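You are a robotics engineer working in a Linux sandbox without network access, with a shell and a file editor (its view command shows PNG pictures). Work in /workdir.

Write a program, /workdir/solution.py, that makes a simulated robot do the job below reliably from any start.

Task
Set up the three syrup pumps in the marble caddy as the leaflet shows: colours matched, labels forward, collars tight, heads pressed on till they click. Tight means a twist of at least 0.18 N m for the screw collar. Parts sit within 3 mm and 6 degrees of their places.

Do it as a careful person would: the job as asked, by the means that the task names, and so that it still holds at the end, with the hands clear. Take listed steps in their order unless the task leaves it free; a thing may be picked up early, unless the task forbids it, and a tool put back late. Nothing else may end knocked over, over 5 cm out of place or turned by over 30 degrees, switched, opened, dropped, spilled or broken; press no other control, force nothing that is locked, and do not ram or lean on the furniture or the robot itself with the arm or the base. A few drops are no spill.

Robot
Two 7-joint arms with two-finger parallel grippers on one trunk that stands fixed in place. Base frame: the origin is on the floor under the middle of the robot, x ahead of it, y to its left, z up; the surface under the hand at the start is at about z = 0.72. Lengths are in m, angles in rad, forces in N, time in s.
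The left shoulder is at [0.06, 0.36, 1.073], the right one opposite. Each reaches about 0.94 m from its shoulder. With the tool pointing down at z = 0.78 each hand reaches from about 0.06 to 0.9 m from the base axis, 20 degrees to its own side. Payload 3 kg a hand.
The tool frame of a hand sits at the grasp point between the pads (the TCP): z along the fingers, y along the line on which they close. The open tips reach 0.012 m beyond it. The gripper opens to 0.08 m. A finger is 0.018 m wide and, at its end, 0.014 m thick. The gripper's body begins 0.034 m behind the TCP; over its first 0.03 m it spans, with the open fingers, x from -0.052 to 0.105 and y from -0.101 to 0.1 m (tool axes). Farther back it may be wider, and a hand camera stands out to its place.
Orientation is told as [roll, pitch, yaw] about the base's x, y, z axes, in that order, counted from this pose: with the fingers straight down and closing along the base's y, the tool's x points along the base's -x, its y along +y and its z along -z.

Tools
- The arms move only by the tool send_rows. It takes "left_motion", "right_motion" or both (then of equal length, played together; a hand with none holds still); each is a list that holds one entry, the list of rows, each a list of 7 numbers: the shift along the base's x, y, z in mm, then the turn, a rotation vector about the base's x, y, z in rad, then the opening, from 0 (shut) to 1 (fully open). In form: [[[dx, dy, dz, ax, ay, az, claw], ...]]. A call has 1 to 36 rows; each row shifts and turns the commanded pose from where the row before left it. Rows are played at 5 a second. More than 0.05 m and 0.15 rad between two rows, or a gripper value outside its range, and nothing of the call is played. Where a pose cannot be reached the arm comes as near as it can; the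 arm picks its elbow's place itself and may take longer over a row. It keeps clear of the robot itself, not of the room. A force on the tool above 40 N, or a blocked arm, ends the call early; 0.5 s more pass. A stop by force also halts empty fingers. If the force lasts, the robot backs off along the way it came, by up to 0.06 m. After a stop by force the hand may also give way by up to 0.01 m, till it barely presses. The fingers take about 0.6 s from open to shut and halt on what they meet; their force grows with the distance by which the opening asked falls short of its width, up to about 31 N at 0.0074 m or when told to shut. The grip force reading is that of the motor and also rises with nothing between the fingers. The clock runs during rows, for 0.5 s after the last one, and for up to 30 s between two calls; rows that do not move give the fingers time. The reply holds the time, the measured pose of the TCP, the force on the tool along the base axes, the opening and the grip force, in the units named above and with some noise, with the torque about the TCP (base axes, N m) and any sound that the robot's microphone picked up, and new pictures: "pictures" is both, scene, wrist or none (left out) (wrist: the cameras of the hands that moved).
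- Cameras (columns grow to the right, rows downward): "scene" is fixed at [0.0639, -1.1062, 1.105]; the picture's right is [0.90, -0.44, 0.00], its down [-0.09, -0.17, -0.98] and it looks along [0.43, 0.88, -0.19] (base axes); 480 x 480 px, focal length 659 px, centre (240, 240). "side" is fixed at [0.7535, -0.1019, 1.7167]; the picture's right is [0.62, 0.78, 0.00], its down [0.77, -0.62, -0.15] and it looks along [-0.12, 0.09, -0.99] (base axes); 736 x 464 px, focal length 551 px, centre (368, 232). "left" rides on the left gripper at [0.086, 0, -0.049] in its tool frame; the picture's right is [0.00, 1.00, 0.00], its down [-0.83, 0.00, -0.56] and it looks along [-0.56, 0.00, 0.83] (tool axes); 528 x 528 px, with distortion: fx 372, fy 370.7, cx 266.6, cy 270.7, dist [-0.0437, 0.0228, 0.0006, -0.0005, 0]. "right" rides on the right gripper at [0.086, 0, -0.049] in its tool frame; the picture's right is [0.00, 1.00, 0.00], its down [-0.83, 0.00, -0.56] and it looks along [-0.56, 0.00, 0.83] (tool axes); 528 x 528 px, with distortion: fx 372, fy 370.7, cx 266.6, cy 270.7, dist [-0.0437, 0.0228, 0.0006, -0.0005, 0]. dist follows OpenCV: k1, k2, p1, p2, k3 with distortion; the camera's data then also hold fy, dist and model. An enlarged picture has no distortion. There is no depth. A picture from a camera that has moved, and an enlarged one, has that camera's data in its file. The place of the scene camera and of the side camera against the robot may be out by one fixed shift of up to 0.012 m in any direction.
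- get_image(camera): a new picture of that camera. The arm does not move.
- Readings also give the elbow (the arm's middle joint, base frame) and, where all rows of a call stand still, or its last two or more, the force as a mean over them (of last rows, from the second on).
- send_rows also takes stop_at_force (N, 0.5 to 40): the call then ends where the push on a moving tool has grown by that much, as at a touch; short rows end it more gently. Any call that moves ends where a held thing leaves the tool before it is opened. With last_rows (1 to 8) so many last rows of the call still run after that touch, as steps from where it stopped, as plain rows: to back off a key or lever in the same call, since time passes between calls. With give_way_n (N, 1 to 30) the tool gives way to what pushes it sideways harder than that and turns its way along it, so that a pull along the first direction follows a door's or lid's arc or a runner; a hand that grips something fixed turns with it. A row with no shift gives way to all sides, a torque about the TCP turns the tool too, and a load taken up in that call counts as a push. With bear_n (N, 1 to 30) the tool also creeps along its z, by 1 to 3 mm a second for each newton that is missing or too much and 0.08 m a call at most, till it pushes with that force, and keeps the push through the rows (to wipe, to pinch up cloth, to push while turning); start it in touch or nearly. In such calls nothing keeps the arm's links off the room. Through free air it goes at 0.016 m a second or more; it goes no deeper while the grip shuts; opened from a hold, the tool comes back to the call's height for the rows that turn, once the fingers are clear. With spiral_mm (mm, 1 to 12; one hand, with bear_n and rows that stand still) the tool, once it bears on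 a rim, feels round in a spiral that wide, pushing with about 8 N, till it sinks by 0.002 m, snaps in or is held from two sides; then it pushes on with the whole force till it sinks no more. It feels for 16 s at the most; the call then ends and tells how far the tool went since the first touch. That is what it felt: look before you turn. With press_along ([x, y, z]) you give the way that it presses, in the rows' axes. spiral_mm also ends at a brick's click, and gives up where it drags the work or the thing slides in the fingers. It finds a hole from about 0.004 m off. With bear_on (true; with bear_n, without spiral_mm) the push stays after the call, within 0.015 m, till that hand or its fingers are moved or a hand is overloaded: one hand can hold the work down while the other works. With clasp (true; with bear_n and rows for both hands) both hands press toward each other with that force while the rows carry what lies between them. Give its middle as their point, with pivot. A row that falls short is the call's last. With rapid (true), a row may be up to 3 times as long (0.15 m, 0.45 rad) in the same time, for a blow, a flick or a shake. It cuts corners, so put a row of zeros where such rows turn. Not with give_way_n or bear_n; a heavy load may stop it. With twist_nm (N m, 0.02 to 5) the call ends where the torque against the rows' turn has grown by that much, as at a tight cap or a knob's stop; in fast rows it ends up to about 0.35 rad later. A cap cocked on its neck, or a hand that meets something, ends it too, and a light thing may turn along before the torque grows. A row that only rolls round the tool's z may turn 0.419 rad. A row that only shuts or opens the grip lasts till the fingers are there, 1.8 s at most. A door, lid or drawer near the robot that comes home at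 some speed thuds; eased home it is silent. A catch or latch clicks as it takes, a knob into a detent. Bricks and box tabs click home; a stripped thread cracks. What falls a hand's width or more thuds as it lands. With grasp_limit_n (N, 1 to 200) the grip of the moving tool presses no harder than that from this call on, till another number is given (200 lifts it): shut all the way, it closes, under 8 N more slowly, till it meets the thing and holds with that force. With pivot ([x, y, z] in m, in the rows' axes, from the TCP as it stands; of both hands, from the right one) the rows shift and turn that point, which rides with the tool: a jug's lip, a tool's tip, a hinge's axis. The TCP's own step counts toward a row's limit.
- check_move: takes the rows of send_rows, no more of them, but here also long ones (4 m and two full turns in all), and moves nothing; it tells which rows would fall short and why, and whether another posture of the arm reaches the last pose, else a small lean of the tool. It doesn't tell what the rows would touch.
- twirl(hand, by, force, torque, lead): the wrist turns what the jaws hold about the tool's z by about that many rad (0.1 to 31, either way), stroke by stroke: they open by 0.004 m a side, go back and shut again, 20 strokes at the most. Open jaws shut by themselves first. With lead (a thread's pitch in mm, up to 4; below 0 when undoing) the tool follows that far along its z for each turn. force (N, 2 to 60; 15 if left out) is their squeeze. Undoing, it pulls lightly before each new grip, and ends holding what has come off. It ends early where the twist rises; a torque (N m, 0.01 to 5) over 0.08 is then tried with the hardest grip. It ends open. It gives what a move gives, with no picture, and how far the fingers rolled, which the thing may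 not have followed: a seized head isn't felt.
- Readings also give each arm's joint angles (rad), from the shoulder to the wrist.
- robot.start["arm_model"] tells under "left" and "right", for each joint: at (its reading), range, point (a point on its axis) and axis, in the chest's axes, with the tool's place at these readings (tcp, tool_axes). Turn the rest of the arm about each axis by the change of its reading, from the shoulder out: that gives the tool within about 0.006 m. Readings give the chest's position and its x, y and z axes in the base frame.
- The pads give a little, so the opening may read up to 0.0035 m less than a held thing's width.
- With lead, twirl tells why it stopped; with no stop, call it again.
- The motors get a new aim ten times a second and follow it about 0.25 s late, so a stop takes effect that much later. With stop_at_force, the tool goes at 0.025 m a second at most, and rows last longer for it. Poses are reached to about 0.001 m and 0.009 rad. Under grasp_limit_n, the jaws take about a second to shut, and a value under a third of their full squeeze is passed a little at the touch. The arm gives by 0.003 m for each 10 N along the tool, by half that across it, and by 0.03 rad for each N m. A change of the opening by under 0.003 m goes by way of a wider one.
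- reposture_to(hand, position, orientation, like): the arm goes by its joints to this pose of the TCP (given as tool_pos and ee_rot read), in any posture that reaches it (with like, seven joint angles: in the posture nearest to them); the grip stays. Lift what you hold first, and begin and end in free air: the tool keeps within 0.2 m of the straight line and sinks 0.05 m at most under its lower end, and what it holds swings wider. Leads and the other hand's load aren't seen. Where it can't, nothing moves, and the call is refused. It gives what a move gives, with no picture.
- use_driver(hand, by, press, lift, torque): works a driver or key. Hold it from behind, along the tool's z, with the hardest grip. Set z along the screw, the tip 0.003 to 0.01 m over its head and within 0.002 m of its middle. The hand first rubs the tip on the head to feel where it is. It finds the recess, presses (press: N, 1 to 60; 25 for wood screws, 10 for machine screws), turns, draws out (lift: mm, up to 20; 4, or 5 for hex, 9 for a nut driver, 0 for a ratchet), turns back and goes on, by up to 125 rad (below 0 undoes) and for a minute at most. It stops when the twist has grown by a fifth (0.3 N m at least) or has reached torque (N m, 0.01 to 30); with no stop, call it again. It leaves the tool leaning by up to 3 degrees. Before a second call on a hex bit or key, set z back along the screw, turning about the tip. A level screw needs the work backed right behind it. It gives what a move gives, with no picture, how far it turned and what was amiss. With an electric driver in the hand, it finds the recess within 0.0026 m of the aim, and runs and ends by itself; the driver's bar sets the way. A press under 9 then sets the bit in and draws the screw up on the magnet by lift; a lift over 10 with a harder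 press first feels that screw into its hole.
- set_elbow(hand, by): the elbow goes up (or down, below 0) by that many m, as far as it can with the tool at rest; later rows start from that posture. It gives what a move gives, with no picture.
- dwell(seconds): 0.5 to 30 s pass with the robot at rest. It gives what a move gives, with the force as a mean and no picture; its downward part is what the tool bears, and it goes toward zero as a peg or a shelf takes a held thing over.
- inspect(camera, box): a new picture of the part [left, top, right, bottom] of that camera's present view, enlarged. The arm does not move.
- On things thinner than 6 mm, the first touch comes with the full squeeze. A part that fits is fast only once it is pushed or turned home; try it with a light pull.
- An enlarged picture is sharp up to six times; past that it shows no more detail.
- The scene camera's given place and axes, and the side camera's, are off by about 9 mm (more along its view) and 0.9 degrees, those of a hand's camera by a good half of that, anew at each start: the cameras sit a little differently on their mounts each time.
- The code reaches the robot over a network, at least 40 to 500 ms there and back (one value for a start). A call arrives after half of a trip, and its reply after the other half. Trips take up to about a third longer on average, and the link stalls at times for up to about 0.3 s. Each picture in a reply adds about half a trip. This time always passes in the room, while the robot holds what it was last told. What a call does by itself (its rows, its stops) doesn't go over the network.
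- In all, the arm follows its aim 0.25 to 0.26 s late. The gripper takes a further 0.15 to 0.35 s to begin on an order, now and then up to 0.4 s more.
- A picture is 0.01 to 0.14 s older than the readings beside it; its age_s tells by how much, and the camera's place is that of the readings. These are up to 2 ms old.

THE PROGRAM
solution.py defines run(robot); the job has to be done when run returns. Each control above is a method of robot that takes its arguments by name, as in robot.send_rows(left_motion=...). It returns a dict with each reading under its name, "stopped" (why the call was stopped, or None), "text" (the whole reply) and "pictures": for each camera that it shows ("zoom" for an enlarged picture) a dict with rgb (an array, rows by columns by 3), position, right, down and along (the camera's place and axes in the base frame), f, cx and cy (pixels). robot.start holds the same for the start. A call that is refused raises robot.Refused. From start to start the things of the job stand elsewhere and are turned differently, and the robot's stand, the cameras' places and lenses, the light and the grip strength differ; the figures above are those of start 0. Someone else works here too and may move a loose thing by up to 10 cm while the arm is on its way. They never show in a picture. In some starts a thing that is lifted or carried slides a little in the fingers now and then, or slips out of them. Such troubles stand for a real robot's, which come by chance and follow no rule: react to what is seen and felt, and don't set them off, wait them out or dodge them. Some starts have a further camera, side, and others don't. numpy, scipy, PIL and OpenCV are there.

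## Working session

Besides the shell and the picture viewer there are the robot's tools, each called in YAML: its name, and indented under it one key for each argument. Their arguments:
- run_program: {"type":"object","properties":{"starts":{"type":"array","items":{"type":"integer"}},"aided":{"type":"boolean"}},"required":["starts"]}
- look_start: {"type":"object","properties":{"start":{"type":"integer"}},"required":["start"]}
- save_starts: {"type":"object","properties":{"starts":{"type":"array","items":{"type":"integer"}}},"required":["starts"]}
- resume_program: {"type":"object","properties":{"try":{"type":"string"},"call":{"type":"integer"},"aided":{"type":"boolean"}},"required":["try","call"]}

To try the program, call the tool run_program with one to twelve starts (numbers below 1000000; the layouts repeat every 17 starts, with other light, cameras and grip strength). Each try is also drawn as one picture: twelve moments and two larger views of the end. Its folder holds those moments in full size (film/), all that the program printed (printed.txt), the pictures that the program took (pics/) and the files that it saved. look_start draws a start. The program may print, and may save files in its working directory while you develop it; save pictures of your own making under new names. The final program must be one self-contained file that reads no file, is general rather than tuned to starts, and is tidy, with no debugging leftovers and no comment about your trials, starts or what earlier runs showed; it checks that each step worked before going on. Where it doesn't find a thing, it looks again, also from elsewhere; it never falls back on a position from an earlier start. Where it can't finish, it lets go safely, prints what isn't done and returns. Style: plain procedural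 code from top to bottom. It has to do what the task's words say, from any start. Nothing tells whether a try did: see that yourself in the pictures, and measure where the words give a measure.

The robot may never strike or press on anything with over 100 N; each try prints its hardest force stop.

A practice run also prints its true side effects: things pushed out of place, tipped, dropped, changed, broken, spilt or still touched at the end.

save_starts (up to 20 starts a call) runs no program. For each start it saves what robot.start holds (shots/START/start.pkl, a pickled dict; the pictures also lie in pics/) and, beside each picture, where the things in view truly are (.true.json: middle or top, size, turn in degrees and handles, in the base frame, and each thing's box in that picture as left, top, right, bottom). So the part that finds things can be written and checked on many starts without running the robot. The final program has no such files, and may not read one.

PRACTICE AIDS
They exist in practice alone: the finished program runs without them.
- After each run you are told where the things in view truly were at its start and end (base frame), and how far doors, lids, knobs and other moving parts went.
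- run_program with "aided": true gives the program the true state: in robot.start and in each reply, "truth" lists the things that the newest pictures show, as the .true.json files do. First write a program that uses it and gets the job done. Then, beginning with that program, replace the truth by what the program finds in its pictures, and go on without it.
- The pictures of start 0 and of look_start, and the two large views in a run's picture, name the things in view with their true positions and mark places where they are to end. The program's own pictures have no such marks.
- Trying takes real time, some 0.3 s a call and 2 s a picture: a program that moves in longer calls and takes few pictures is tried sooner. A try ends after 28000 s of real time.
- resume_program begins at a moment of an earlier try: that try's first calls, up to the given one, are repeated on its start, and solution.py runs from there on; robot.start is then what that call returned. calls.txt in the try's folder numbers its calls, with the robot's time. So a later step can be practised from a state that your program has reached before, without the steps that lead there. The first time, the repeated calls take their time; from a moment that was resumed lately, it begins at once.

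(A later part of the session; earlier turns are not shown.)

```bash
cd /workdir; sed -n 1,420p solution.py
```

```text
"""Sets up three syrup pumps in the marble caddy: bottles, neck rings, pumps, collars and heads, in that order.

The hand cameras survey the table, and edge models of the parts are fitted to their pictures. For each part a hand
and a grip with enough room are chosen; the part is looked at again from close by, taken, aimed by sight and lowered
by feel. Collars are screwed down to a set twist and heads pressed till they click. A step that fails raises Trouble:
the hand then puts down what it holds, the table is surveyed anew and the job goes on from there.
"""
import itertools
import math

import cv2
import numpy as np
from scipy import fft
from scipy.optimize import least_squares
from scipy.spatial.transform import Rotation


# ---------------------------------------------------------------- Moving the arms

HANDS = ("right", "left")
SIDE = {"right": -1, "left": 1}
UP = np.array([0.0, 0.0, 1.0])
TOOL_DOWN = np.diag([-1.0, 1.0, -1.0])
STILL = [[0] * 6]
UPPER_ARM, FOREARM, WRIST_LENGTH = 0.3266, 0.3928, 0.207
CAMERA_PLACE, CAMERA_AXIS = np.array([0.086, 0.0, -0.049]), np.array([-0.56, 0.0, 0.83])
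PARK = (0.36, 0.55, 1.12)
# The poses of a survey: x, y (toward the hand's own side), z, pitch, yaw (as for the right hand).
STATIONS = [(0.46, 0.29, 1.08, 0.40, 0.0), (0.46, 0.08, 1.08, 0.40, 0.0), (0.62, 0.06, 1.08, 0.20, 0.0),
            (0.67, 0.29, 1.08, 0.25, 0.0), (0.62, 0.16, 1.05, 0.15, -1.3), (0.60, 0.10, 0.99, -0.15, 0.4),
            (0.56, 0.26, 1.07, 0.20, 1.6), (0.72, 0.27, 1.07, 0.30, 1.6), (0.76, 0.08, 1.07, 0.45, 3.3),
            (0.79, 0.28, 1.07, 0.45, 3.1)]
STATION_SHIFTS = [(0, 0, 0), (-0.02, 0.02, -0.1), (-0.05, -0.03, -0.3), (0.01, 0.06, 0.1)]

# The state of the job: the robot, its last reply, the hand at work, what it holds, and the things on the table.
# A thing has a kind, a place p (the middle of its foot), axes R and, once it is fitted, a pocket.
S = {}


class Trouble(Exception):
    """Something is not as it should be."""


def call(name, **arguments):
    S["reply"] = getattr(S["robot"], name)(**arguments)
    return S["reply"]


def wrap(angle):
    return (angle + np.pi) % (2 * np.pi) - np.pi


def matrix(angles):
    return Rotation.from_euler("xyz", angles).as_matrix()


def shoulder(hand):
    return np.array([0.06, 0.36 * SIDE[hand], 1.073])


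def bearing(hand, position):
    """The direction from a shoulder to a point, seen from above."""
    away = np.asarray(position) - shoulder(hand)
    return np.arctan2(away[..., 1], away[..., 0])


def unwind(hand, position, yaw):
    """The same yaw, give or take full turns, nearest to the middle of the wrist's range."""
    middle = bearing(hand, position) - SIDE[hand] * np.pi / 4
    return middle + wrap(yaw - middle)


def tool(hand):
    """The hand's position and angles, with the yaw counted as the wrist is wound."""
    position = np.array(S["reply"][hand + "_tool_pos"], float)
    angles = np.array(S["reply"][hand + "_ee_rot"], float)
    joints = S["reply"][hand + "_joint angles"]
    guess = bearing(hand, position) + SIDE[hand] * (joints[6] + joints[4] * math.cos(joints[5]))
    angles[2] = guess + wrap(angles[2] - guess)
    return position, angles


def send(hand, rows, **options):
    rows = [[float(value) for value in row] + [S["claw"][hand]] for row in rows]
    pictures = options.pop("pictures", "none")
    while True:
        reply = call("send_rows", **{hand + "_motion": [rows[:36]]}, **options,
                     pictures=pictures if len(rows) <= 36 else "none")
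        rows = rows[36:]
        if reply["stopped"] or not rows:
            return reply


def route(start, start_angles, position, angles):
    """A smooth way between two poses on which the wrist goes straight, so that it stays within reach."""
    distance, turn = np.linalg.norm(position - start), np.linalg.norm(angles - start_angles)
    count = math.ceil(1.5 * max(distance / 0.035, turn / 0.13, 0.6))
    share = np.linspace(0, 1, count + 1)[:, None]
    share = share * share * (3 - 2 * share)
    turns = Rotation.from_euler("xyz", start_angles + share * (angles - start_angles))
    lean = turns.apply(UP * WRIST_LENGTH) * [1, 1, 0]
    return start + lean[0] + share * (position + lean[-1] - start - lean[0]) - lean, turns


def move(hand, position, angles, rest=2, **options):
    points, turns = route(*tool(hand), np.array(position, float), np.array(angles, float))
    rows = np.c_[np.diff(points, axis=0) * 1000, (turns[1:] * turns[:-1].inv()).as_rotvec()]
    reply = send(hand, list(rows) + STILL * rest, **options)
    if reply["stopped"]:
        raise Trouble(reply["stopped"])
    return reply


def rise(hand, by, **options):
    position, angles = tool(hand)
    return move(hand, position + UP * by, angles, **options)


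def settle(hand, position, angles, within=0.0005):
    """Corrects the hand's pose till the readings agree with it."""
    for _ in range(4):
        now, now_angles = tool(hand)
        if np.linalg.norm((now - position) * [1, 1, 0.5]) < within and abs(now_angles - angles).max() < 0.008:
            break
        move(hand, position, angles)
    if np.linalg.norm(tool(hand)[0] - position) > 0.005:
        raise Trouble("the %s hand doesn't get to its place" % hand)


def set_jaws(hand, opening, **options):
    S["claw"][hand] = min(opening / 0.08, 1.0)
    return send(hand, STILL * 3, **options)[hand + "_gripper_width"]


def lower(hand, position, angles, force, step):
    """Goes down to a pose step by step, holding the line; tells whether it met something on the way."""
    free = S["reply"][hand + "_force"][2]
    for _ in range(60):
        now, now_angles = tool(hand)
        drop = min(now[2] - position[2], step)
        if drop < 0.0004:
            break
        shift = np.r_[0.7 * (position - now)[:2], -drop] * 1000
        turn = 0.5 * Rotation.from_matrix(matrix(angles) @ matrix(now_angles).T).as_rotvec()
        count = math.ceil(drop / 0.003)
        reply = send(hand, [np.r_[shift, turn] / count] * count, stop_at_force=force)
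        if reply["stopped"] or reply[hand + "_force"][2] - free > force + 1:
            return True
    return False


# ---------------------------------------------------------------- Pictures, the cameras' places and depth

def edge_field(image):
    """Edge direction as (cos 2a, sin 2a), scaled by the edge's strength against its surroundings."""
    gx, gy = cv2.Scharr(image, cv2.CV_32F, 1, 0) / 32, cv2.Scharr(image, cv2.CV_32F, 0, 1) / 32
    mean = np.full((1, 3), 1 / 3, np.float32)
    xx, yy, xy = (cv2.transform(product, mean) for product in (gx * gx, gy * gy, gx * gy))
    scale = np.sqrt((xx + yy + 1e-7) * (cv2.GaussianBlur(xx + yy, (0, 0), 3) + 0.015 ** 2))
    return np.dstack([(xx - yy) / scale, 2 * xy / scale])


def project(view, points):
    local = (points - view["p"]) @ view["R"]
    depth = np.maximum(local[..., 2], 1e-3)
    x, y = np.clip(local[..., 0] / depth, -3, 3), np.clip(local[..., 1] / depth, -3, 3)
    k1, k2, p1, p2, k3 = view["D"].tolist()
    r2 = x * x + y * y
    gain = 1 + r2 * (k1 + r2 * (k2 + r2 * k3))
    (fx, _, cx), (_, fy, cy), _ = view["K"].tolist()
    return np.stack([fx * (x * gain + 2 * p1 * x * y + p2 * (r2 + 2 * x * x)) + cx,
                     fy * (y * gain + p1 * (r2 + 2 * y * y) + 2 * p2 * x * y) + cy], -1)


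def sample(image, pixels):
    return cv2.remap(image, np.asarray(pixels, np.float32), None, cv2.INTER_LINEAR)


def place_camera(view):
    fix = S["mount"][view["hand"]]
    view["R"] = view["R0"] @ Rotation.from_rotvec(fix[3:]).as_matrix()
    view["p"] = view["p0"] + view["R0"] @ fix[:3]


def mask_fingers(view, margin):
    mask = np.zeros(view["rgb"].shape[:2], np.uint8)
    mask[3:-3, 3:-3] = 1
    position, axes = view["tool"]
    sections = (0.012 + margin, 0.009, 0.015), (-0.008, 0.0105, 0.02), (-0.034, 0.0115, 0.03)
    for side in (-1, 1):
        corners = [[x * (half + margin), side * (view["width"] / 2 + y), z]
                   for z, half, thick in sections for x in (-1, 1) for y in (-margin, thick + margin)]
        outline = project(view, position + np.array(corners) @ axes.T)
        cv2.fillConvexPoly(mask, cv2.convexHull(outline.astype(np.int32)), 0)
    view["mask"] = mask


def make_view(hand, reply):
    """A hand camera's picture with its lens, its pose, its edges and a mask of what the fingers leave free."""
    picture = reply["pictures"][hand]
    fx, fy = picture["f"], picture.get("fy", picture["f"])
    axes = np.column_stack([picture["right"], picture["down"], picture["along"]])
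    point, tool_axes = np.array(reply[hand + "_tool_pos"], float), matrix(reply[hand + "_ee_rot"]) @ TOOL_DOWN
    view = {"hand": hand, "rgb": picture["rgb"], "D": np.array(picture.get("dist", np.zeros(5)), float),
            "K": np.array([[fx, 0, picture["cx"]], [0, fy, picture["cy"]], [0, 0, 1]]),
            "R0": Rotation.from_matrix(axes).as_matrix(), "p0": point + tool_axes @ CAMERA_PLACE,
            "tool": (point, tool_axes), "width": reply[hand + "_gripper_width"]}
    view["log"] = cv2.GaussianBlur(np.log(view["rgb"].astype(np.float32) + 10), (0, 0), 0.7)
    view["field"] = edge_field(view["log"])
    place_camera(view)
    mask_fingers(view, 0.001)
    return view


def look(hand):
    return make_view(hand, send(hand, STILL * 2, pictures="wrist"))


def levelled_grey(view, blur, gain):
    grey = view["log"].mean(2)
    return np.clip(128 + gain * (grey - cv2.GaussianBlur(grey, (0, 0), blur)), 0, 255).astype(np.uint8)


def ray_gaps(views, first, second, rays_first, rays_second):
    """For pairs of rays: by how many pixels they miss each other, whether they meet within range, and where."""
    axes, places = np.array([view["R"] for view in views]), np.array([view["p"] for view in views])
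    a, b = np.einsum("nij,nj->ni", axes[first], rays_first), np.einsum("nij,nj->ni", axes[second], rays_second)
    base, normal = places[second] - places[first], np.cross(a, b)
    size = (normal * normal).sum(1) + 1e-12
    along_a, along_b = (np.cross(base, b) * normal).sum(1) / size, (np.cross(base, a) * normal).sum(1) / size
    gap = (base * normal).sum(1) / np.sqrt(size) / np.hypot(along_a, along_b) * views[0]["K"][0, 0]
    in_range = (np.minimum(along_a, along_b) > 0.1) & (np.maximum(along_a, along_b) < 1.5)
    return gap, in_range, places[first] + a * along_a[:, None]


def calibrate(views):
    """Finds how the two hand cameras really sit, so that rays to the same spots meet, and the table's height."""
    features, matches = [], []
    finder = cv2.SIFT_create(1500, contrastThreshold=0.015, enable_precise_upscale=True)
    for view in views:
        mask_fingers(view, 0.012)
        keys, looks = finder.detectAndCompute(levelled_grey(view, 25, 120), view["mask"])
        small = np.array([key.size < 12 for key in keys])
        flat = cv2.undistortPoints(np.array([key.pt for key in keys])[small, None], view["K"], view["D"])[:, 0]
        rays = np.c_[flat, np.ones(len(flat))]
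        features.append((rays / np.linalg.norm(rays, axis=1)[:, None], np.sqrt(looks / looks.sum(1)[:, None])[small]))
    for i, (rays, looks) in enumerate(features):
        for j, (other_rays, other_looks) in enumerate(features[:i]):
            if np.linalg.norm(views[i]["p"] - views[j]["p"]) > 0.05:
                likeness = looks @ other_looks.T
                best, top = likeness.argmax(1), np.partition(likeness, -2, axis=1)[:, -2:]
                good = (1 - top[:, 1] < 0.64 * (1 - top[:, 0])) & (likeness.argmax(0)[best] == np.arange(len(best)))
                matches.append(np.c_[np.tile([i, j], (good.sum(), 1)), rays[good], other_rays[best[good]]])
    matches = np.vstack(matches)

    def gaps(fix, chosen):
        S["mount"] = {"right": fix[:6], "left": fix[6:]}
        for view in views:
            place_camera(view)
        return ray_gaps(views, chosen[:, 0].astype(int), chosen[:, 1].astype(int), chosen[:, 2:5], chosen[:, 5:])

    fix, usual = np.zeros(12), np.tile([0.02] * 3 + [0.04] * 3, 2)
    for gate, softness in ((15, 3), (4, 1), (1.5, 0.3)):
        gap, in_range, _ = gaps(fix, matches)
        kept = matches[in_range & (abs(gap) < gate)]
        fix = least_squares(lambda trial: np.r_[gaps(trial, kept)[0], trial / usual], fix,
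                            loss="cauchy", f_scale=softness, x_scale=0.01).x
    gap, _, points = gaps(fix, kept)
    if len(kept) < 300 or np.median(abs(gap)) > 0.5:
        raise Trouble("the hand cameras' pictures don't agree")
    heights = np.arange(S["table"] - 0.06, S["table"] + 0.06, 0.0005)
    areas = [len(np.unique(np.rint(points[abs(points[:, 2] - z) < 0.001, :2] / 0.03), axis=0)) for z in heights]
    S["table"] = heights[np.convolve(areas, [1, 2, 3, 2, 1], "same").argmax()]
    for view in views:
        mask_fingers(view, 0.001)


def depth_map(first, second):
    """Depths from two neighbouring views, for an ideal camera at the first one's place."""
    right = second["p"] - first["p"]
    base = np.linalg.norm(right)
    down = np.cross(first["R"][:, 2], right / base)
    down /= np.linalg.norm(down)
    axes = np.column_stack([right / base, down, np.cross(right / base, down)])
    slopes = np.arange(-264, 264) / 372
    rays = np.dstack([*np.meshgrid(slopes, slopes), np.ones((528, 528))]) @ axes.T
    images, masks = [], []
    for view in (first, second):
        pixels = project(view, view["p"] + rays)
        masks.append(cv2.erode(sample(view["mask"], pixels), np.ones((15, 15), np.uint8)))
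        images.append(np.pad(sample(levelled_grey(view, 12, 200), pixels), ((0, 0), (96, 0)), constant_values=128))
    matcher = cv2.StereoSGBM_create(0, 96, 5, 200, 1600, 1, 31, 12, 60, 1, cv2.STEREO_SGBM_MODE_SGBM_3WAY)
    shift = matcher.compute(*images)[:, 96:] / 16
    partner = np.dstack(np.meshgrid(np.arange(528.0), np.arange(528.0)))
    partner[..., 0] -= shift
    detail = cv2.blur(abs(cv2.Sobel(images[0][:, 96:], cv2.CV_32F, 1, 0)), (3, 3))
    good = (shift > 8) & (masks[0] > 0) & (sample(masks[1], partner) > 0) & (detail > 12)
    return first["p"], axes, rays, np.where(good, 372 * base / np.maximum(shift, 1), np.nan)


def raised_points(views, table):
    """Points above the table that several pairs of views agree on."""
    maps, found = [depth_map(*pair) for pair in zip(views[::2], views[1::2])], []
    for origin, _, rays, depth in maps:
        points = (origin + rays * depth[..., None])[::2, ::2].reshape(-1, 3)
        points = points[(points[:, 2] > table + 0.012) & (points[:, 2] < table + 0.33) & (points[:, 0] > 0.2)]
        agree, through = np.zeros(len(points)), np.zeros(len(points))
        for other_origin, axes, _, other_depth in maps:
            local = (points - other_origin) @ axes
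            pixels = np.clip(np.rint(local[:, :2] / np.maximum(local[:, 2:], 0.01) * 372 + 264), 0, 527).astype(int)
            beyond = other_depth[pixels[:, 1], pixels[:, 0]] - local[:, 2]
            agree += abs(beyond) < 0.006
            through += beyond > 0.02
        found.append(points[(agree >= 2) & (agree > through)])
    found = np.vstack(found)
    cells, counts = np.unique(np.rint(found / 0.006), axis=0, return_counts=True)
    return cells[counts >= 3] * 0.006


# ---------------------------------------------------------------- Edge models of the parts, and fitting them to views

# A model is a table of edge points in mm, about the middle of the thing's foot, with its front toward -y:
# point, direction, the normals of the two faces that meet there, and the radius if it is a rod's outline.
def circle(z, radius, seen="always"):
    angle = np.linspace(0, 2 * np.pi, int(16 + 2 * radius), endpoint=False)
    out = np.c_[np.cos(angle), np.sin(angle), 0 * angle]
    normal = out * {"always": 0, "outside": 1, "inside": -1}[seen]
    return np.c_[out * radius + UP * z, np.cross(UP, out), normal, normal, 0 * angle]


def line(start, end, faces=((0, 0, 0), (0, 0, 0)), radius=0.0, spacing=3.5):
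    start, end = np.array(start, float), np.array(end, float)
    length = np.linalg.norm(end - start)
    count = max(2, round(length / spacing))
    share = (np.arange(count)[:, None] + 0.5) / count
    shared = np.r_[(end - start) / length, faces[0], faces[1], radius]
    return np.c_[start + share * (end - start), np.tile(shared, (count, 1))]


def rod(start, end, radius, faces=((0, 0, 0), (0, 0, 0)), spacing=2):
    return np.vstack([line(start, end, faces, side * radius, spacing) for side in (-1, 1)])


def frame(x, y, z, half_x, half_y, seen="always", corner=0):
    edges = []
    for nx, ny in ((1, 0), (0, 1), (-1, 0), (0, -1)):
        middle = np.array([x + nx * half_x, y + ny * half_y, z])
        half = np.array([-ny * (half_x - corner), nx * (half_y - corner), 0])
        normal = np.array([nx, ny, 0]) * (seen == "outside")
        edges.append(line(middle - half, middle + half, (normal, normal)))
    return np.vstack(edges)


def rounded_box(half, low, high, radius):
    edges, inner = [], half - radius
    for nx, ny in ((1, 0), (0, 1), (-1, 0), (0, -1)):
        face, turned = np.array([nx, ny, 0]), np.array([-ny, nx, 0])
        one, other = inner * (face + turned), inner * (face - turned)
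        edges.append(rod(one + UP * (low + radius), one + UP * (high - radius), radius, (face, turned), 3.5))
        for z, lid in ((low + radius, -UP), (high - radius, UP)):
            edges.append(rod(one + UP * z, other + UP * z, radius, (face, lid), 3.5))
    return np.vstack(edges)


def laid_down(model, kind):
    _, axes, foot = FALLEN[kind]
    turned = np.column_stack([model[:, i:i + 3] @ axes.T for i in (0, 3, 6, 9)] + [model[:, 12]])
    turned[:, :3] += foot
    return turned


POCKETS = (-85, 0, 85)
# How a dropped part may lie: what it is, its axes, and its foot from the point under the grasp point.
FALLEN = {"lying pump": ("pump", matrix([-1.485, 0, 0]), np.array([0, -130, 2.6])),
          "lying bottle": ("bottle", matrix([-np.pi / 2, 0, 0]), np.array([0, -88, 23])),
          "edgewise bottle": ("bottle", matrix([-np.pi / 2, np.pi / 4, 0]), np.array([0, -88, 30.4]))}
MODELS = {
    "caddy": np.vstack([frame(0, 0, 34, 130, 42), frame(0, 0, 0, 130, 42, "outside")]
                       + [frame(x, 0, 34, 24.1, 24.1) for x in POCKETS]
                       + [frame(x, -33, 34, 24.7, 4.5) for x in POCKETS]),
    "bottle": np.vstack([circle(128, 12.4), circle(100, 12.6), rod((0, 0, 102), (0, 0, 126), 12.7),
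                         frame(0, 0, 84, 20.75, 20.75, corner=3), rounded_box(23, 0, 100, 5)]),
    "ring": np.vstack([circle(9, 18.7), circle(9, 14.2), circle(0.3, 19, "outside"), circle(0.1, 14, "inside")]),
    "pump": np.vstack([circle(146, 4), circle(132, 7), circle(114, 12.25), rod((0, 0, 133), (0, 0, 146), 4),
                       rod((0, 0, 116), (0, 0, 132), 7), circle(112, 12.25, "outside")]),
    "collar": np.vstack([circle(19, 17), circle(18.9, 7.6), circle(1, 16.9, "outside"),
                         rod((0, 0, 2), (0, 0, 16), 17.5)]),
    "head": np.vstack([circle(24, 11), circle(22.3, 12.9), circle(0, 10.5, "outside"),
                       rod((0, -14, 19.4), (0, -32, 19.4), 2.9)]),
}
SIDE_VIEWS = {
    "bottle": np.vstack([MODELS["bottle"]] + [line((x, y, 6), (x, y, 82)) for x in (-20, 20) for y in (-20, 20)]),
    "pump": np.vstack([rod((0, 0, 2), (0, 0, 66), 2.6, spacing=3), rod((0, 0, 82), (0, 0, 108), 7.5),
                       circle(113, 12.25, "outside"), rod((0, 0, 117), (0, 0, 131), 7),
                       rod((0, 0, 134), (0, 0, 145), 4), circle(132, 6.6, "outside"), circle(146, 3.6, "outside")]),
}
MODELS.update({kind: laid_down(SIDE_VIEWS[FALLEN[kind][0]], kind) for kind in FALLEN})
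MOUTH = np.vstack([circle(128, 12.2), circle(128, 10.2), rod((0, 0, 112), (0, 0, 126), 12.7)])
NEAR_PUMP = np.vstack([circle(146, 3.4), circle(132, 6.4), circle(114, 11.65), circle(132, 4, "outside"),
                       circle(114, 7, "outside"), rod((0, 0, 133), (0, 0, 145), 4), rod((0, 0, 116), (0, 0, 131), 7)])
LIFTED_PUMP = np.vstack([circle(114, 11.8, "outside"), rod((0, 0, 116), (0, 0, 131), 7),
                         rod((0, 0, 82), (0, 0, 104), 7.5, spacing=3), circle(79.6, 7.6, "outside"),
                         rod((0, 0, 2), (0, 0, 66), 2.6, spacing=4), circle(0.6, 2.5, "outside")])
# The room that each thing takes: outlines at their heights, solid from there down to the height given.
SOLIDS = {
    "caddy": [(frame(0, 0, 34, 131, 43), 0)],
    "bottle": [(frame(0, 0, 100, 23, 23), 0), (circle(128, 12.7), 100)],
    "ring": [(circle(9, 19), 0)],
    "pump": [(circle(112, 3), 0), (circle(114, 12.3), 100), (circle(132, 7.5), 78), (circle(146, 4), 132)],
    "collar": [(circle(19, 17.5), 0)],
    "head": [(circle(24, 13), 0), (frame(0, -24, 23, 3, 15), 13)],
    "lying pump": [(frame(0, -95, 12, 3, 35), 0), (frame(0, -22, 21, 7.5, 38), 0), (frame(0, -17, 25, 12.3, 2), 0)],
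    "lying bottle": [(frame(0, -38, 46, 23, 50), 0), (frame(0, 26, 36, 12.7, 14), 0)],
    "edgewise bottle": [(frame(0, -38, 61, 30.5, 50), 0), (frame(0, 26, 43, 12.7, 14), 0)],
}


def model_of(thing, views):
    """The model that suits: only the mouth of a bottle in the caddy, and a pump with its chamfers from near by."""
    if thing["kind"] == "bottle" and thing["pocket"] is not None:
```

```bash
cd /workdir; sed -n 420,860p solution.py
```

```text
    if thing["kind"] == "bottle" and thing["pocket"] is not None:
        return MOUTH
    return NEAR_PUMP if thing["kind"] == "pump" and len(views) < 4 else MODELS[thing["kind"]]


def solids(thing):
    return [thing["p"] + np.vstack([top[:, :3], top[:, :3] * [1, 1, 0] + UP * low]) @ thing["R"].T / 1000
            for top, low in SOLIDS[thing["kind"]]]


def heading(axes):
    return math.atan2(axes[1, 0] - axes[0, 1], axes[0, 0] + axes[1, 1])


def spin(yaw):
    return matrix([0, 0, yaw])


def edge_pixels(model, position, axes, view):
    """The model's edge points that a view can show: in space, in the picture, and their normals in the picture."""
    points, along = position + model[:, :3] @ axes.T / 1000, model[:, 3:6] @ axes.T
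    sight = view["p"] - points
    sight /= np.linalg.norm(sight, axis=1)[:, None]
    across = np.cross(along, sight)
    length = np.linalg.norm(across, axis=1)
    outward = across / (length[:, None] + 1e-9) * np.sign(model[:, 12:])
    points = points + outward * abs(model[:, 12:]) / 1000
    one, other = model[:, 6:9] @ axes.T, model[:, 9:12] @ axes.T
    facing = np.where(model[:, 12] == 0, np.maximum((one * sight).sum(1), (other * sight).sum(1)) > 0.15,
                      np.minimum((one * outward).sum(1), (other * outward).sum(1)) > -0.05)
    pixels = project(view, points)
    shown = (facing | ~model[:, 6:12].any(1)) & (length > 0.3) & (sample(view["mask"], pixels[None])[0] > 0)
    points, pixels = points[shown], pixels[shown]
    step = project(view, points + along[shown] * 1e-4) - pixels
    return points, pixels, np.c_[-step[:, 1], step[:, 0]] / np.linalg.norm(step, axis=1)[:, None]


def edge_profiles(view, pixels, normals, offsets):
    """For each edge point, how strong an edge of its direction is at these offsets along its normal."""
    field = sample(view["field"], pixels[:, None] + normals[:, None] * offsets[:, None])
    x, y = normals[:, :1], normals[:, 1:]
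    return field[..., 0] * (x ** 2 - y ** 2) + field[..., 1] * 2 * x * y


def match(model, position, axes, views):
    """How well the model's edges lie on edges of the views: near 0 for chance, about 1 for a clear thing."""
    total, count = 0.0, 0
    for view in views:
        _, pixels, normals = edge_pixels(model, position, axes, view)
        if len(pixels):
            total += edge_profiles(view, pixels, normals, np.array([-0.7, 0, 0.7])).max(1).sum()
            count += len(pixels)
    return total / (count + 0.1 * len(model))


def fit(model, position, axes, views, spread):
    """Shifts and turns the model onto the views' edges; spread: how far off it may be along and about x, y and z."""
    spread, moved = np.array(spread, float), np.zeros(6)
    random, offsets = np.random.default_rng(0), np.arange(-40, 40.1, 0.5)
    for stage in range(4):
        slopes, profiles = [], []
        for view in views:
            points, pixels, normals = edge_pixels(model, position, axes, view)
            if len(points):
                pull = np.column_stack([((project(view, points + nudge) - pixels) * normals).sum(1) / 1e-5
                                        for nudge in np.eye(3) * 1e-5])
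                slopes.append(np.c_[pull, np.cross(points - position, pull)] * spread)
                profiles.append(edge_profiles(view, pixels, normals, offsets))
        if not slopes:
            break
        slopes, profiles = np.vstack(slopes).astype(np.float32), np.vstack(profiles).astype(np.float32)
        starts = np.arange(len(slopes)) * len(offsets) + len(offsets) // 2
        mean, shape = np.zeros(6), np.eye(6) * 0.4 ** stage
        for _ in range(7):
            trials = mean + random.standard_normal((60 + 25 * np.count_nonzero(spread) ** 2, 6)) @ shape
            blur = np.clip(0.5 * np.median(np.linalg.norm(slopes @ shape.T, axis=1)), 0.8, 6)
            smooth = cv2.GaussianBlur(profiles, (0, 1), blur).ravel()
            shifts = np.clip(np.rint(2 * (trials.astype(np.float32) @ slopes.T)), -80, 80).astype(np.int32)
            scores = smooth[starts + shifts].mean(1) - 0.004 * ((trials + moved) ** 2 * (spread > 0)).sum(1)
            best = trials[np.argsort(scores)[-len(trials) // 10:]]
            shape = np.linalg.cholesky(0.8 * np.cov(best.T) + 0.2 * shape.T @ shape).T
            mean = best.mean(0)
        moved += mean
        position, axes = position + (mean * spread)[:3], Rotation.from_rotvec((mean * spread)[3:]).as_matrix() @ axes
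    return position, axes, match(model, position, axes, views)


def plane_field(views, z, xs, ys):
    """The edges that all views agree on at one height, as seen from above."""
    grid = np.stack(np.meshgrid(xs[::4], ys[::4]) + (np.full((len(ys) // 4, len(xs) // 4), z),), -1)
    grid[..., :2] += 1.5 * (xs[1] - xs[0])
    total, count = 0, 0
    for view in views:
        pixels = cv2.resize(project(view, grid).astype(np.float32), (len(xs), len(ys)))
        shown = cv2.erode(sample(view["mask"], pixels), np.ones((5, 5), np.uint8))
        total = total + edge_field(sample(view["log"], pixels)) * shown[..., None]
        count = count + shown.astype(np.float32)
    return total / (count[..., None] + 0.1 * len(views))


def candidates(kind, views, z, box, number):
    """The likeliest places and turns of an upright thing with its foot at height z within the box."""
    model, long = MODELS[kind], kind == "caddy" or kind in FALLEN
    step = 0.002 if long else 0.001
    level = model[(abs(model[:, 5]) < 0.1) & ~model[:, 6:12].any(1)].copy()
    level[:, 2] = np.where(level[:, 5] == 0, level[:, 2], 3 * np.rint(level[:, 2] / 3))
    level[:, :3] += np.cross(level[:, 3:6], UP) * level[:, 12:]
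    half = int(np.linalg.norm(level[:, :2], axis=1).max() / 1000 / step) + 3
    xs, ys = (low + step * (np.arange(int((high - low) / step + 2 * half) // 4 * 4) - half)
              for low, high in (box[:2], box[2:]))
    size = (fft.next_fast_len(len(ys)), fft.next_fast_len(len(xs)))
    spectra = {height: fft.fft2(cv2.GaussianBlur(plane_field(views, z + height / 1000, xs, ys), (0, 0), 0.9)
                                .view(np.complex64)[..., 0], size) for height in set(level[:, 2])}
    yaws = np.radians(np.arange(*{"bottle": (0, 90, 6), "head": (0, 360, 8)}.get(kind, (0, 360, 2) if long else (1,))))
    best, best_yaw = np.full((len(ys), len(xs)), -9.0), np.zeros((len(ys), len(xs)))
    for yaw in yaws:
        product = 0
        for height, spectrum in spectra.items():
            edges, kernel = level[level[:, 2] == height], np.zeros(size, np.complex64)
            columns, rows = np.rint((edges[:, :3] @ spin(yaw).T)[:, :2] / 1000 / step).astype(int).T
            directions = np.arctan2(edges[:, 4], edges[:, 3]) + yaw
            np.add.at(kernel, (-rows, -columns), -np.exp(-2j * directions) / len(level))
            product = product + spectrum * fft.fft2(kernel)
        score = fft.ifft2(product).real[:len(ys), :len(xs)]
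        best_yaw[score > best] = yaw
        best = np.maximum(best, score)
    best, found = np.ascontiguousarray(best[half:-half, half:-half]), []
    for _ in range(number):
        row, column = np.unravel_index(best.argmax(), best.shape)
        found.append((np.array([xs[column + half], ys[row + half], z]), spin(best_yaw[row + half, column + half])))
        cv2.circle(best, (int(column), int(row)), 12, -9, -1)
    return found


def tints(points, normal, position, axes, views):
    """The log colour of a patch of the thing in each view, or nan where the view doesn't show it."""
    points, result = position + np.asarray(points) @ axes.T / 1000, np.full((len(views), 3), np.nan)
    for row, view in zip(result, views):
        pixels, sight = project(view, points)[None], view["p"] - points.mean(0)
        if sample(view["mask"], pixels).all() and sight @ axes @ normal > 0.25 * np.linalg.norm(sight):
            row[:] = np.median(sample(view["log"], pixels)[0], 0)
    return result


def patch(xs, ys, zs):
    return np.stack(np.meshgrid(xs, ys, zs), -1).reshape(-1, 3)


def masked(view, things):
    """The view without the parts of it that these things cover."""
    mask = view["mask"].copy()
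    for thing in things:
        for points in solids(thing):
            if ((points - view["p"]) @ view["R"][:, 2]).min() > 0.01:
                cv2.fillConvexPoly(mask, cv2.convexHull(project(view, points).astype(np.int32)), 0)
    return dict(view, mask=mask)


# ---------------------------------------------------------------- Choosing hands, grips and ways

STEPS = ("bottle", "ring", "pump", "collar", "head")
FLAVOURS = ("chocolate", "caramel", "vanilla")
# The width and height of each grip, and the ledge that the fingertips stay above.
# For tight spots there are "rim", a ring taken off its middle, and "spout", a head taken lengthwise.
# "body" is the hold on a fallen bottle once it is upright again.
GRIPS = {"bottle": (0.025, 0.118, 0.100), "ring": (0.038, 0.0, 0.0), "pump": (0.014, 0.129, 0.114),
         "collar": (0.035, 0.018, 0.0), "head": (0.026, 0.021, 0.0),
         "rim": (0.038, 0.0, 0.0), "spout": (0.051, 0.021, 0.0), "body": (0.061, 0.088, 0.0),
         "lying pump": (0.014, 0.014, 0.0), "lying bottle": (0.046, 0.027, 0.0), "edgewise bottle": (0.061, 0.036, 0.0)}
HEIGHT = {"caddy": 0.034, "bottle": 0.128, "ring": 0.009, "pump": 0.146, "collar": 0.019, "head": 0.024,
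          "lying pump": 0.025, "lying bottle": 0.046, "edgewise bottle": 0.061}
# The heights of a part's foot over the table: where it enters its place, where the fit gets narrow, at rest, when done.
ENTRY = {"bottle": 0.034, "ring": 0.138, "pump": 0.138, "collar": 0.172, "head": 0.172}
NARROW = dict(ENTRY, pump=0.058, collar=0.141)
REST = {"bottle": 0.010, "ring": 0.110, "pump": 0.026, "collar": 0.1303, "head": 0.163}
DONE = dict(REST, collar=0.1238, head=0.158)
SUPPORT = {"ring": "bottle", "pump": "bottle", "collar": "pump", "head": "collar"}
AWKWARD, CRAMPED = 2.5, 40
FACING = ("bottle", "head", *FALLEN)
FASTENED = ("collar", "head")
JAW_ROOM = 0.016
SLIDE = 0.024
MAP_CORNER, MAP_CELL, MAP_SHAPE = (0.0, -0.9), 0.002, (700, 900)
# Clearances between the arm and the things, each with the cost of coming nearer than that.
MARGINS = ((-0.002, np.inf), (0.0015, CRAMPED), (0.005, 4.0), (0.010, 1.5), (0.018, 0.5))
YAWS = np.radians(np.arange(0, 360, 5))
PITCHES = np.arange(-6, 7) / 10


def box_points(xs, ys, zs):
    """Points on the sides of a box in the tool's frame and on its end toward the fingertips."""
    points = patch(*(np.linspace(low, high, math.ceil((high - low) / step) + 1)
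                     for (low, high), step in zip((xs, ys, zs), (0.0065, 0.0065, 0.02))))
    return points[np.isin(points[:, 0], xs) | np.isin(points[:, 1], ys) | (points[:, 2] == zs[1])]


HAND_BODY = np.vstack([box_points((-0.023, 0.023), (-0.102, 0.102), (-0.054, -0.034)),
                       box_points((-0.032, 0.032), (-0.102, 0.102), (-0.1, -0.054)),
                       box_points((-0.053, -0.03), (-0.02, 0.02), (-0.09, -0.041)),
                       box_points((0.03, 0.07), (-0.008, 0.008), (-0.1, -0.066)),
                       box_points((0.07, 0.111), (-0.016, 0.016), (-0.08, -0.038))]
                      + [circle(z, 45)[::3, :3] / 1000 for z in (-100, -125, -150)])
FINGER = np.vstack([box_points((-0.0095, 0.0095), (0, 0.015), (-0.008, 0.012)),
                    box_points((-0.011, 0.011), (0, 0.026), (-0.034, -0.012))])
# The wrist and the forearm as balls: the share of the way to the elbow, the shift to the side and the radius.
ARM_BALLS = ((0, -0.01, 0.054), (0, 0.035, 0.054), (0, 0.08, 0.054),
             (0.12, 0.09, 0.042), (0.25, 0.085, 0.04), (0.4, 0.06, 0.045), (0.55, 0.01, 0.06))
BOWL = np.vstack([circle(-50 * math.cos(angle), 50 * math.sin(angle))[::4, :3]
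                  for angle in np.arange(0.1, 1.6, 0.24)]) / 50


def cells(points):
    return tuple(np.clip((points[..., i] - MAP_CORNER[i]) / MAP_CELL + 0.5, 0, MAP_SHAPE[i] - 1).astype(np.int32)
                 for i in (0, 1))


def height_map(things, clutter=True):
    """The height of the things, and of whatever else stands about, over each cell of the table."""
    top = np.zeros(MAP_SHAPE, np.float32)
    if clutter:
        np.maximum.at(top, cells(S["clutter"]), S["clutter"][:, 2])
        top = cv2.dilate(top, np.ones((3, 3), np.uint8))
    for thing in things:
        for points in solids(thing):
            outline = cv2.convexHull(np.column_stack(cells(points)[::-1]))
            top = np.maximum(top, cv2.fillConvexPoly(np.zeros_like(top), outline, float(points[:, 2].max())))
    return top


def widened(top, by):
    return cv2.dilate(top, cv2.getStructuringElement(cv2.MORPH_ELLIPSE, (2 * round(by / MAP_CELL) + 1,) * 2))


def obstacles(things):
    """A height map for each of the clearances."""
    top = height_map(things)
    return [widened(top, margin + 0.002) + margin for margin, _ in MARGINS]


def others(*left_out):
    """All things but these and the one that is held."""
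    return [thing for thing in S["things"] if not any(thing is other for other in left_out + (S["held"],))]


def wrist_centres(hand, positions, axes):
    """For each pose, the middles of the last joint and of the wrist."""
    end = positions - WRIST_LENGTH * axes[:, :, 2]
    out = end - shoulder(hand)
    out -= axes[:, :, 2] * (out * axes[:, :, 2]).sum(1)[:, None]
    return end, end - 0.088 * out / np.linalg.norm(out, axis=1)[:, None]


def carried(points, positions, axes):
    return np.float32(positions)[:, None] + np.float32(points) @ np.float32(axes).transpose(0, 2, 1)


def arm_points(hand, positions, axes, opening):
    """Points on the fingers, and on the hand, the wrist and the forearm, for each pose."""
    end, wrist = wrist_centres(hand, positions, axes)
    length = np.linalg.norm(wrist - shoulder(hand), axis=1)[:, None]
    span = (wrist - shoulder(hand)) / length
    toward = np.minimum((UPPER_ARM ** 2 - FOREARM ** 2 + length ** 2) / (2 * length), UPPER_ARM)
    upward = UP - span * span[:, 2:]
    upward /= np.linalg.norm(upward, axis=1)[:, None]
    elbow = shoulder(hand) + span * toward + upward * np.sqrt(UPPER_ARM ** 2 - toward ** 2)
    inward = -SIDE[hand] * np.cross(end - wrist, axes[:, :, 2]) / 0.088
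    balls = [(end, 0.048), ((end + wrist) / 2, 0.05)]
    balls += [(wrist + share * (elbow - wrist) + shift * inward, radius) for share, shift, radius in ARM_BALLS]
    fingers = np.vstack([(FINGER + [0, opening / 2, 0]) * [1, side, 1] for side in (-1, 1)])
    body = [carried(HAND_BODY, positions, axes)]
    body += [np.float32(middle)[:, None] + np.float32(radius * BOWL) for middle, radius in balls]
    return carried(fingers, positions, axes), np.concatenate(body, axis=1)


def reach_costs(hand, positions, axes, yaws, up_to):
    """How awkward each pose is for the arm's reach and the wrist's range, also when raised to a height."""
    end, wrist = wrist_centres(hand, positions, axes)
    raised = wrist_centres(hand, np.c_[positions[:, :2], np.maximum(positions[:, 2], up_to)], axes)[1]
    stretch = np.maximum(*(np.linalg.norm(point - shoulder(hand), axis=1) for point in (wrist, raised)))
    twist = abs(wrap(yaws - bearing(hand, end) + SIDE[hand] * np.pi / 4))
    costs = (np.maximum(stretch - 0.66, 0) / 0.035) ** 2 + (np.maximum(twist - 2, 0) / 0.6) ** 2 + 0.03 * twist
    crossed = -SIDE[hand] * end[:, 1]
    costs += (np.maximum(crossed - 0.1, 0) / 0.08) ** 2
    return np.where((stretch > 0.706) | (stretch < 0.28) | (twist > 2.65) | (crossed > 0.25), np.inf, costs)


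def pose_costs(hand, positions, pitches, yaws, opening, maps, up_to=0.0):
    """How awkward each pose is for the arm and by its nearness to things; infinite where it can't be."""
    axes = Rotation.from_euler("xyz", np.c_[0 * yaws, pitches, yaws]).as_matrix() @ TOOL_DOWN
    costs = reach_costs(hand, positions, axes, yaws, up_to)
    live = np.isfinite(costs)
    fingers, body = arm_points(hand, positions[live], axes[live], opening)
    points = np.concatenate([fingers, body], axis=1)
    rows, columns = cells(points)
    poses, spots = np.nonzero(points[..., 2] < maps[-1][rows, columns])
    nearness = np.zeros(len(points))
    for top, (_, penalty) in zip(maps[::-1], MARGINS[::-1]):
        nearness[poses[points[poses, spots, 2] < top[rows[poses, spots], columns[poses, spots]]]] = penalty
    nearness[body[..., 2].min(1, initial=9) < S["table"] + 0.008] = np.inf
    costs[live] += nearness
    return costs


def grip_height(grip, pitch):
    _, height, ledge = GRIPS[grip]
    return np.maximum(height, ledge + 0.012 * np.cos(pitch) + 0.009 * abs(np.sin(pitch)) + 0.0015)


def grip_spot(thing, grip, pitch, yaw):
    """The point under the grasp point; a head is taken off its middle where the pads' edges would meet its spout."""
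    spout, ahead = -thing["R"][:, 1], np.stack([np.cos(yaw), np.sin(yaw), 0 * yaw], -1)
    if grip == "head":
        slant = (ahead @ spout)[..., None]
        return thing["p"] - ahead * np.sign(slant) * np.interp(abs(slant), (0.5, 0.78), (0.0055, 0))
    if grip == "rim":
        return thing["p"] + ahead * np.sign(pitch)[..., None] * 0.005
    return thing["p"] + spout * (0.0125 if grip == "spout" else 0)


def grips(thing):
    return {"ring": ("ring", "rim"), "head": ("head", "spout")}.get(thing["kind"], (thing["kind"],))


def name(thing):
    pocket = thing["pocket"]
    colour = thing["colour"] if pocket is None else S["colours"][pocket]
    return "a " + thing["kind"] if colour is None else "the %s %s" % (FLAVOURS[colour], thing["kind"])


def loose(*kinds):
    return [thing for thing in S["things"] if thing["kind"] in kinds and thing["pocket"] is None]


def fallen(kind):
    return loose(*(lying for lying in FALLEN if FALLEN[lying][0] == kind))


def placed(kind, pocket):
    return next((thing for thing in S["things"] if thing["kind"] == kind and thing["pocket"] == pocket), None)


def empty_pockets(kind):
    return [pocket for pocket in range(3) if not placed(kind, pocket)]


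def outside(pocket):
    return [thing for thing in others() if thing["pocket"] != pocket]


def support(kind, pocket):
    return placed(SUPPORT[kind], pocket) if kind in SUPPORT else S["caddy"]


def pocket_middle(pocket):
    return S["caddy"]["p"] + S["caddy"]["R"][:, 0] * POCKETS[pocket] / 1000


def over(kind, pocket, height):
    """The point on the axis of a part's place at a height over the table."""
    below = support(kind, pocket)
    middle = pocket_middle(pocket) if below is None or below is S["caddy"] else below["p"]
    return np.r_[middle[:2], S["table"] + height]


def finished_stacks(kinds):
    """The parts of these kinds as they will stand in the caddy."""
    return [{"kind": kind, "p": over(kind, pocket, DONE[kind]), "R": S["caddy"]["R"], "pocket": pocket}
            for kind in kinds for pocket in range(3)]


def site_costs(grip, foot, things, turn=0.0, lean=0.0):
    """The costs of holding a part at a place, by hand, pitch (with the lean added) and yaw (with the turn added)."""
    pitches, yaws = (grid.ravel() for grid in np.meshgrid(PITCHES + lean, YAWS + turn, indexing="ij"))
    positions = np.resize(foot, (len(yaws), 3)) + UP * grip_height(grip, pitches)[:, None]
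    maps = obstacles(things)
    costs = [pose_costs(hand, positions, pitches, yaws, GRIPS[grip][0] + JAW_ROOM, maps, S["table"] + 0.3)
             + (pitches / 0.45) ** 2 for hand in HANDS]
    return np.reshape(costs, (2, len(PITCHES), len(YAWS)))


def grip_costs(thing, grip):
    """Prefers plain grips; keeps the fingers off a head's spout or square on its tip, and square on a fallen part."""
    if grip in FALLEN:
        return np.where((np.sin(YAWS - heading(thing["R"])) > 0.999) & (PITCHES[:, None] > -0.15), 0, np.inf)
    along = abs(np.cos(YAWS - heading(thing["R"])))
    return {"head": np.where(along > 0.84, np.inf, 4 * np.maximum(along - 0.5, 0)),
            "spout": np.where(along < 0.97, np.inf, 2), "rim": 4}.get(grip, 0)


def pick_costs(thing, grip, things):
    spots = grip_spot(thing, grip, *np.meshgrid(PITCHES, YAWS, indexing="ij"))
    return site_costs(grip, spots, [other for other in things if other is not thing]) + grip_costs(thing, grip)


def easiest_pick(thing, things):
    cost = np.inf
    for grip in grips(thing):
        if cost > 1:
            cost = min(cost, pick_costs(thing, grip, things).min())
    return cost


def seat_costs(thing, pocket):
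    """The costs of fitting a part, by hand, pitch and the yaw at which it is taken, and the turn on the way."""
    kind = thing["kind"]
    turn = heading(S["caddy"]["R"]) - heading(thing["R"]) if kind in FACING else 0.0
    around = [other for other in outside(pocket) if other is not thing]
    foot = over(kind, pocket, REST[kind] if kind == "collar" else DONE[kind])
    return site_costs(kind, foot, around, turn) + (PITCHES[:, None] / 0.3) ** 2


def direct_plan(thing, pocket, picks, seats):
    """The best way to take a part and fit it in one go."""
    facing = thing["kind"] in FACING
    total = picks + (seats if facing else seats.min(2, keepdims=True))
    total[HANDS.index(S["hand"] or "right")] -= 0.4
    h, i, j = np.unravel_index(total.argmin(), total.shape)
    return {"cost": total[h, i, j], "hand": HANDS[h], "pitch": PITCHES[i], "grip": thing["kind"], "pick_yaw": YAWS[j],
            "place_yaw": None if facing else YAWS[seats[h, i].argmin()], "pocket": pocket}


def free_spots(thing, kind):
    """A few open spots for a thing as this kind, among the things of the job and in good reach; each with its cost."""
    top = height_map(others(thing) + finished_stacks(STEPS))
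    low, tall = (cv2.distanceTransform((top < S["table"] + height).astype(np.uint8), cv2.DIST_L2, 5) * MAP_CELL
                 for height in (0.004, 0.045))
    (x_low, y_low), (x_high, y_high) = S["extent"]
    spots = patch(np.arange(min(x_low, 0.41), x_high, 0.01), np.arange(y_low + 0.03, y_high - 0.03, 0.01), [S["table"]])
    far = np.maximum(*(np.linalg.norm((spots - shoulder(hand))[:, :2], axis=1) for hand in HANDS))
    costs = (50 * np.maximum(0.075 - low[cells(spots)], 0) + 15 * np.maximum(0.15 - tall[cells(spots)], 0)
             + 15 * np.maximum(far - 0.7, 0) + 0.5 * np.linalg.norm(spots - thing["p"], axis=1))
    if kind == "bottle":
        costs += 12 * np.maximum(0.13 - low[cells(spots)], 0) + 4 * (spots[:, 0] - spots[0, 0])
    radius = np.linalg.norm((np.vstack(solids(thing)) - thing["p"])[:, :2], axis=1).max()
    costs[low[cells(spots)] < (radius if kind in FALLEN else 0.045)] = np.inf
    chosen = []
    for _ in range(3):
        chosen.append((spots[costs.argmin()], costs.min()))
        costs[np.linalg.norm(spots - chosen[-1][0], axis=1) < 0.09] = np.inf
    return chosen
```

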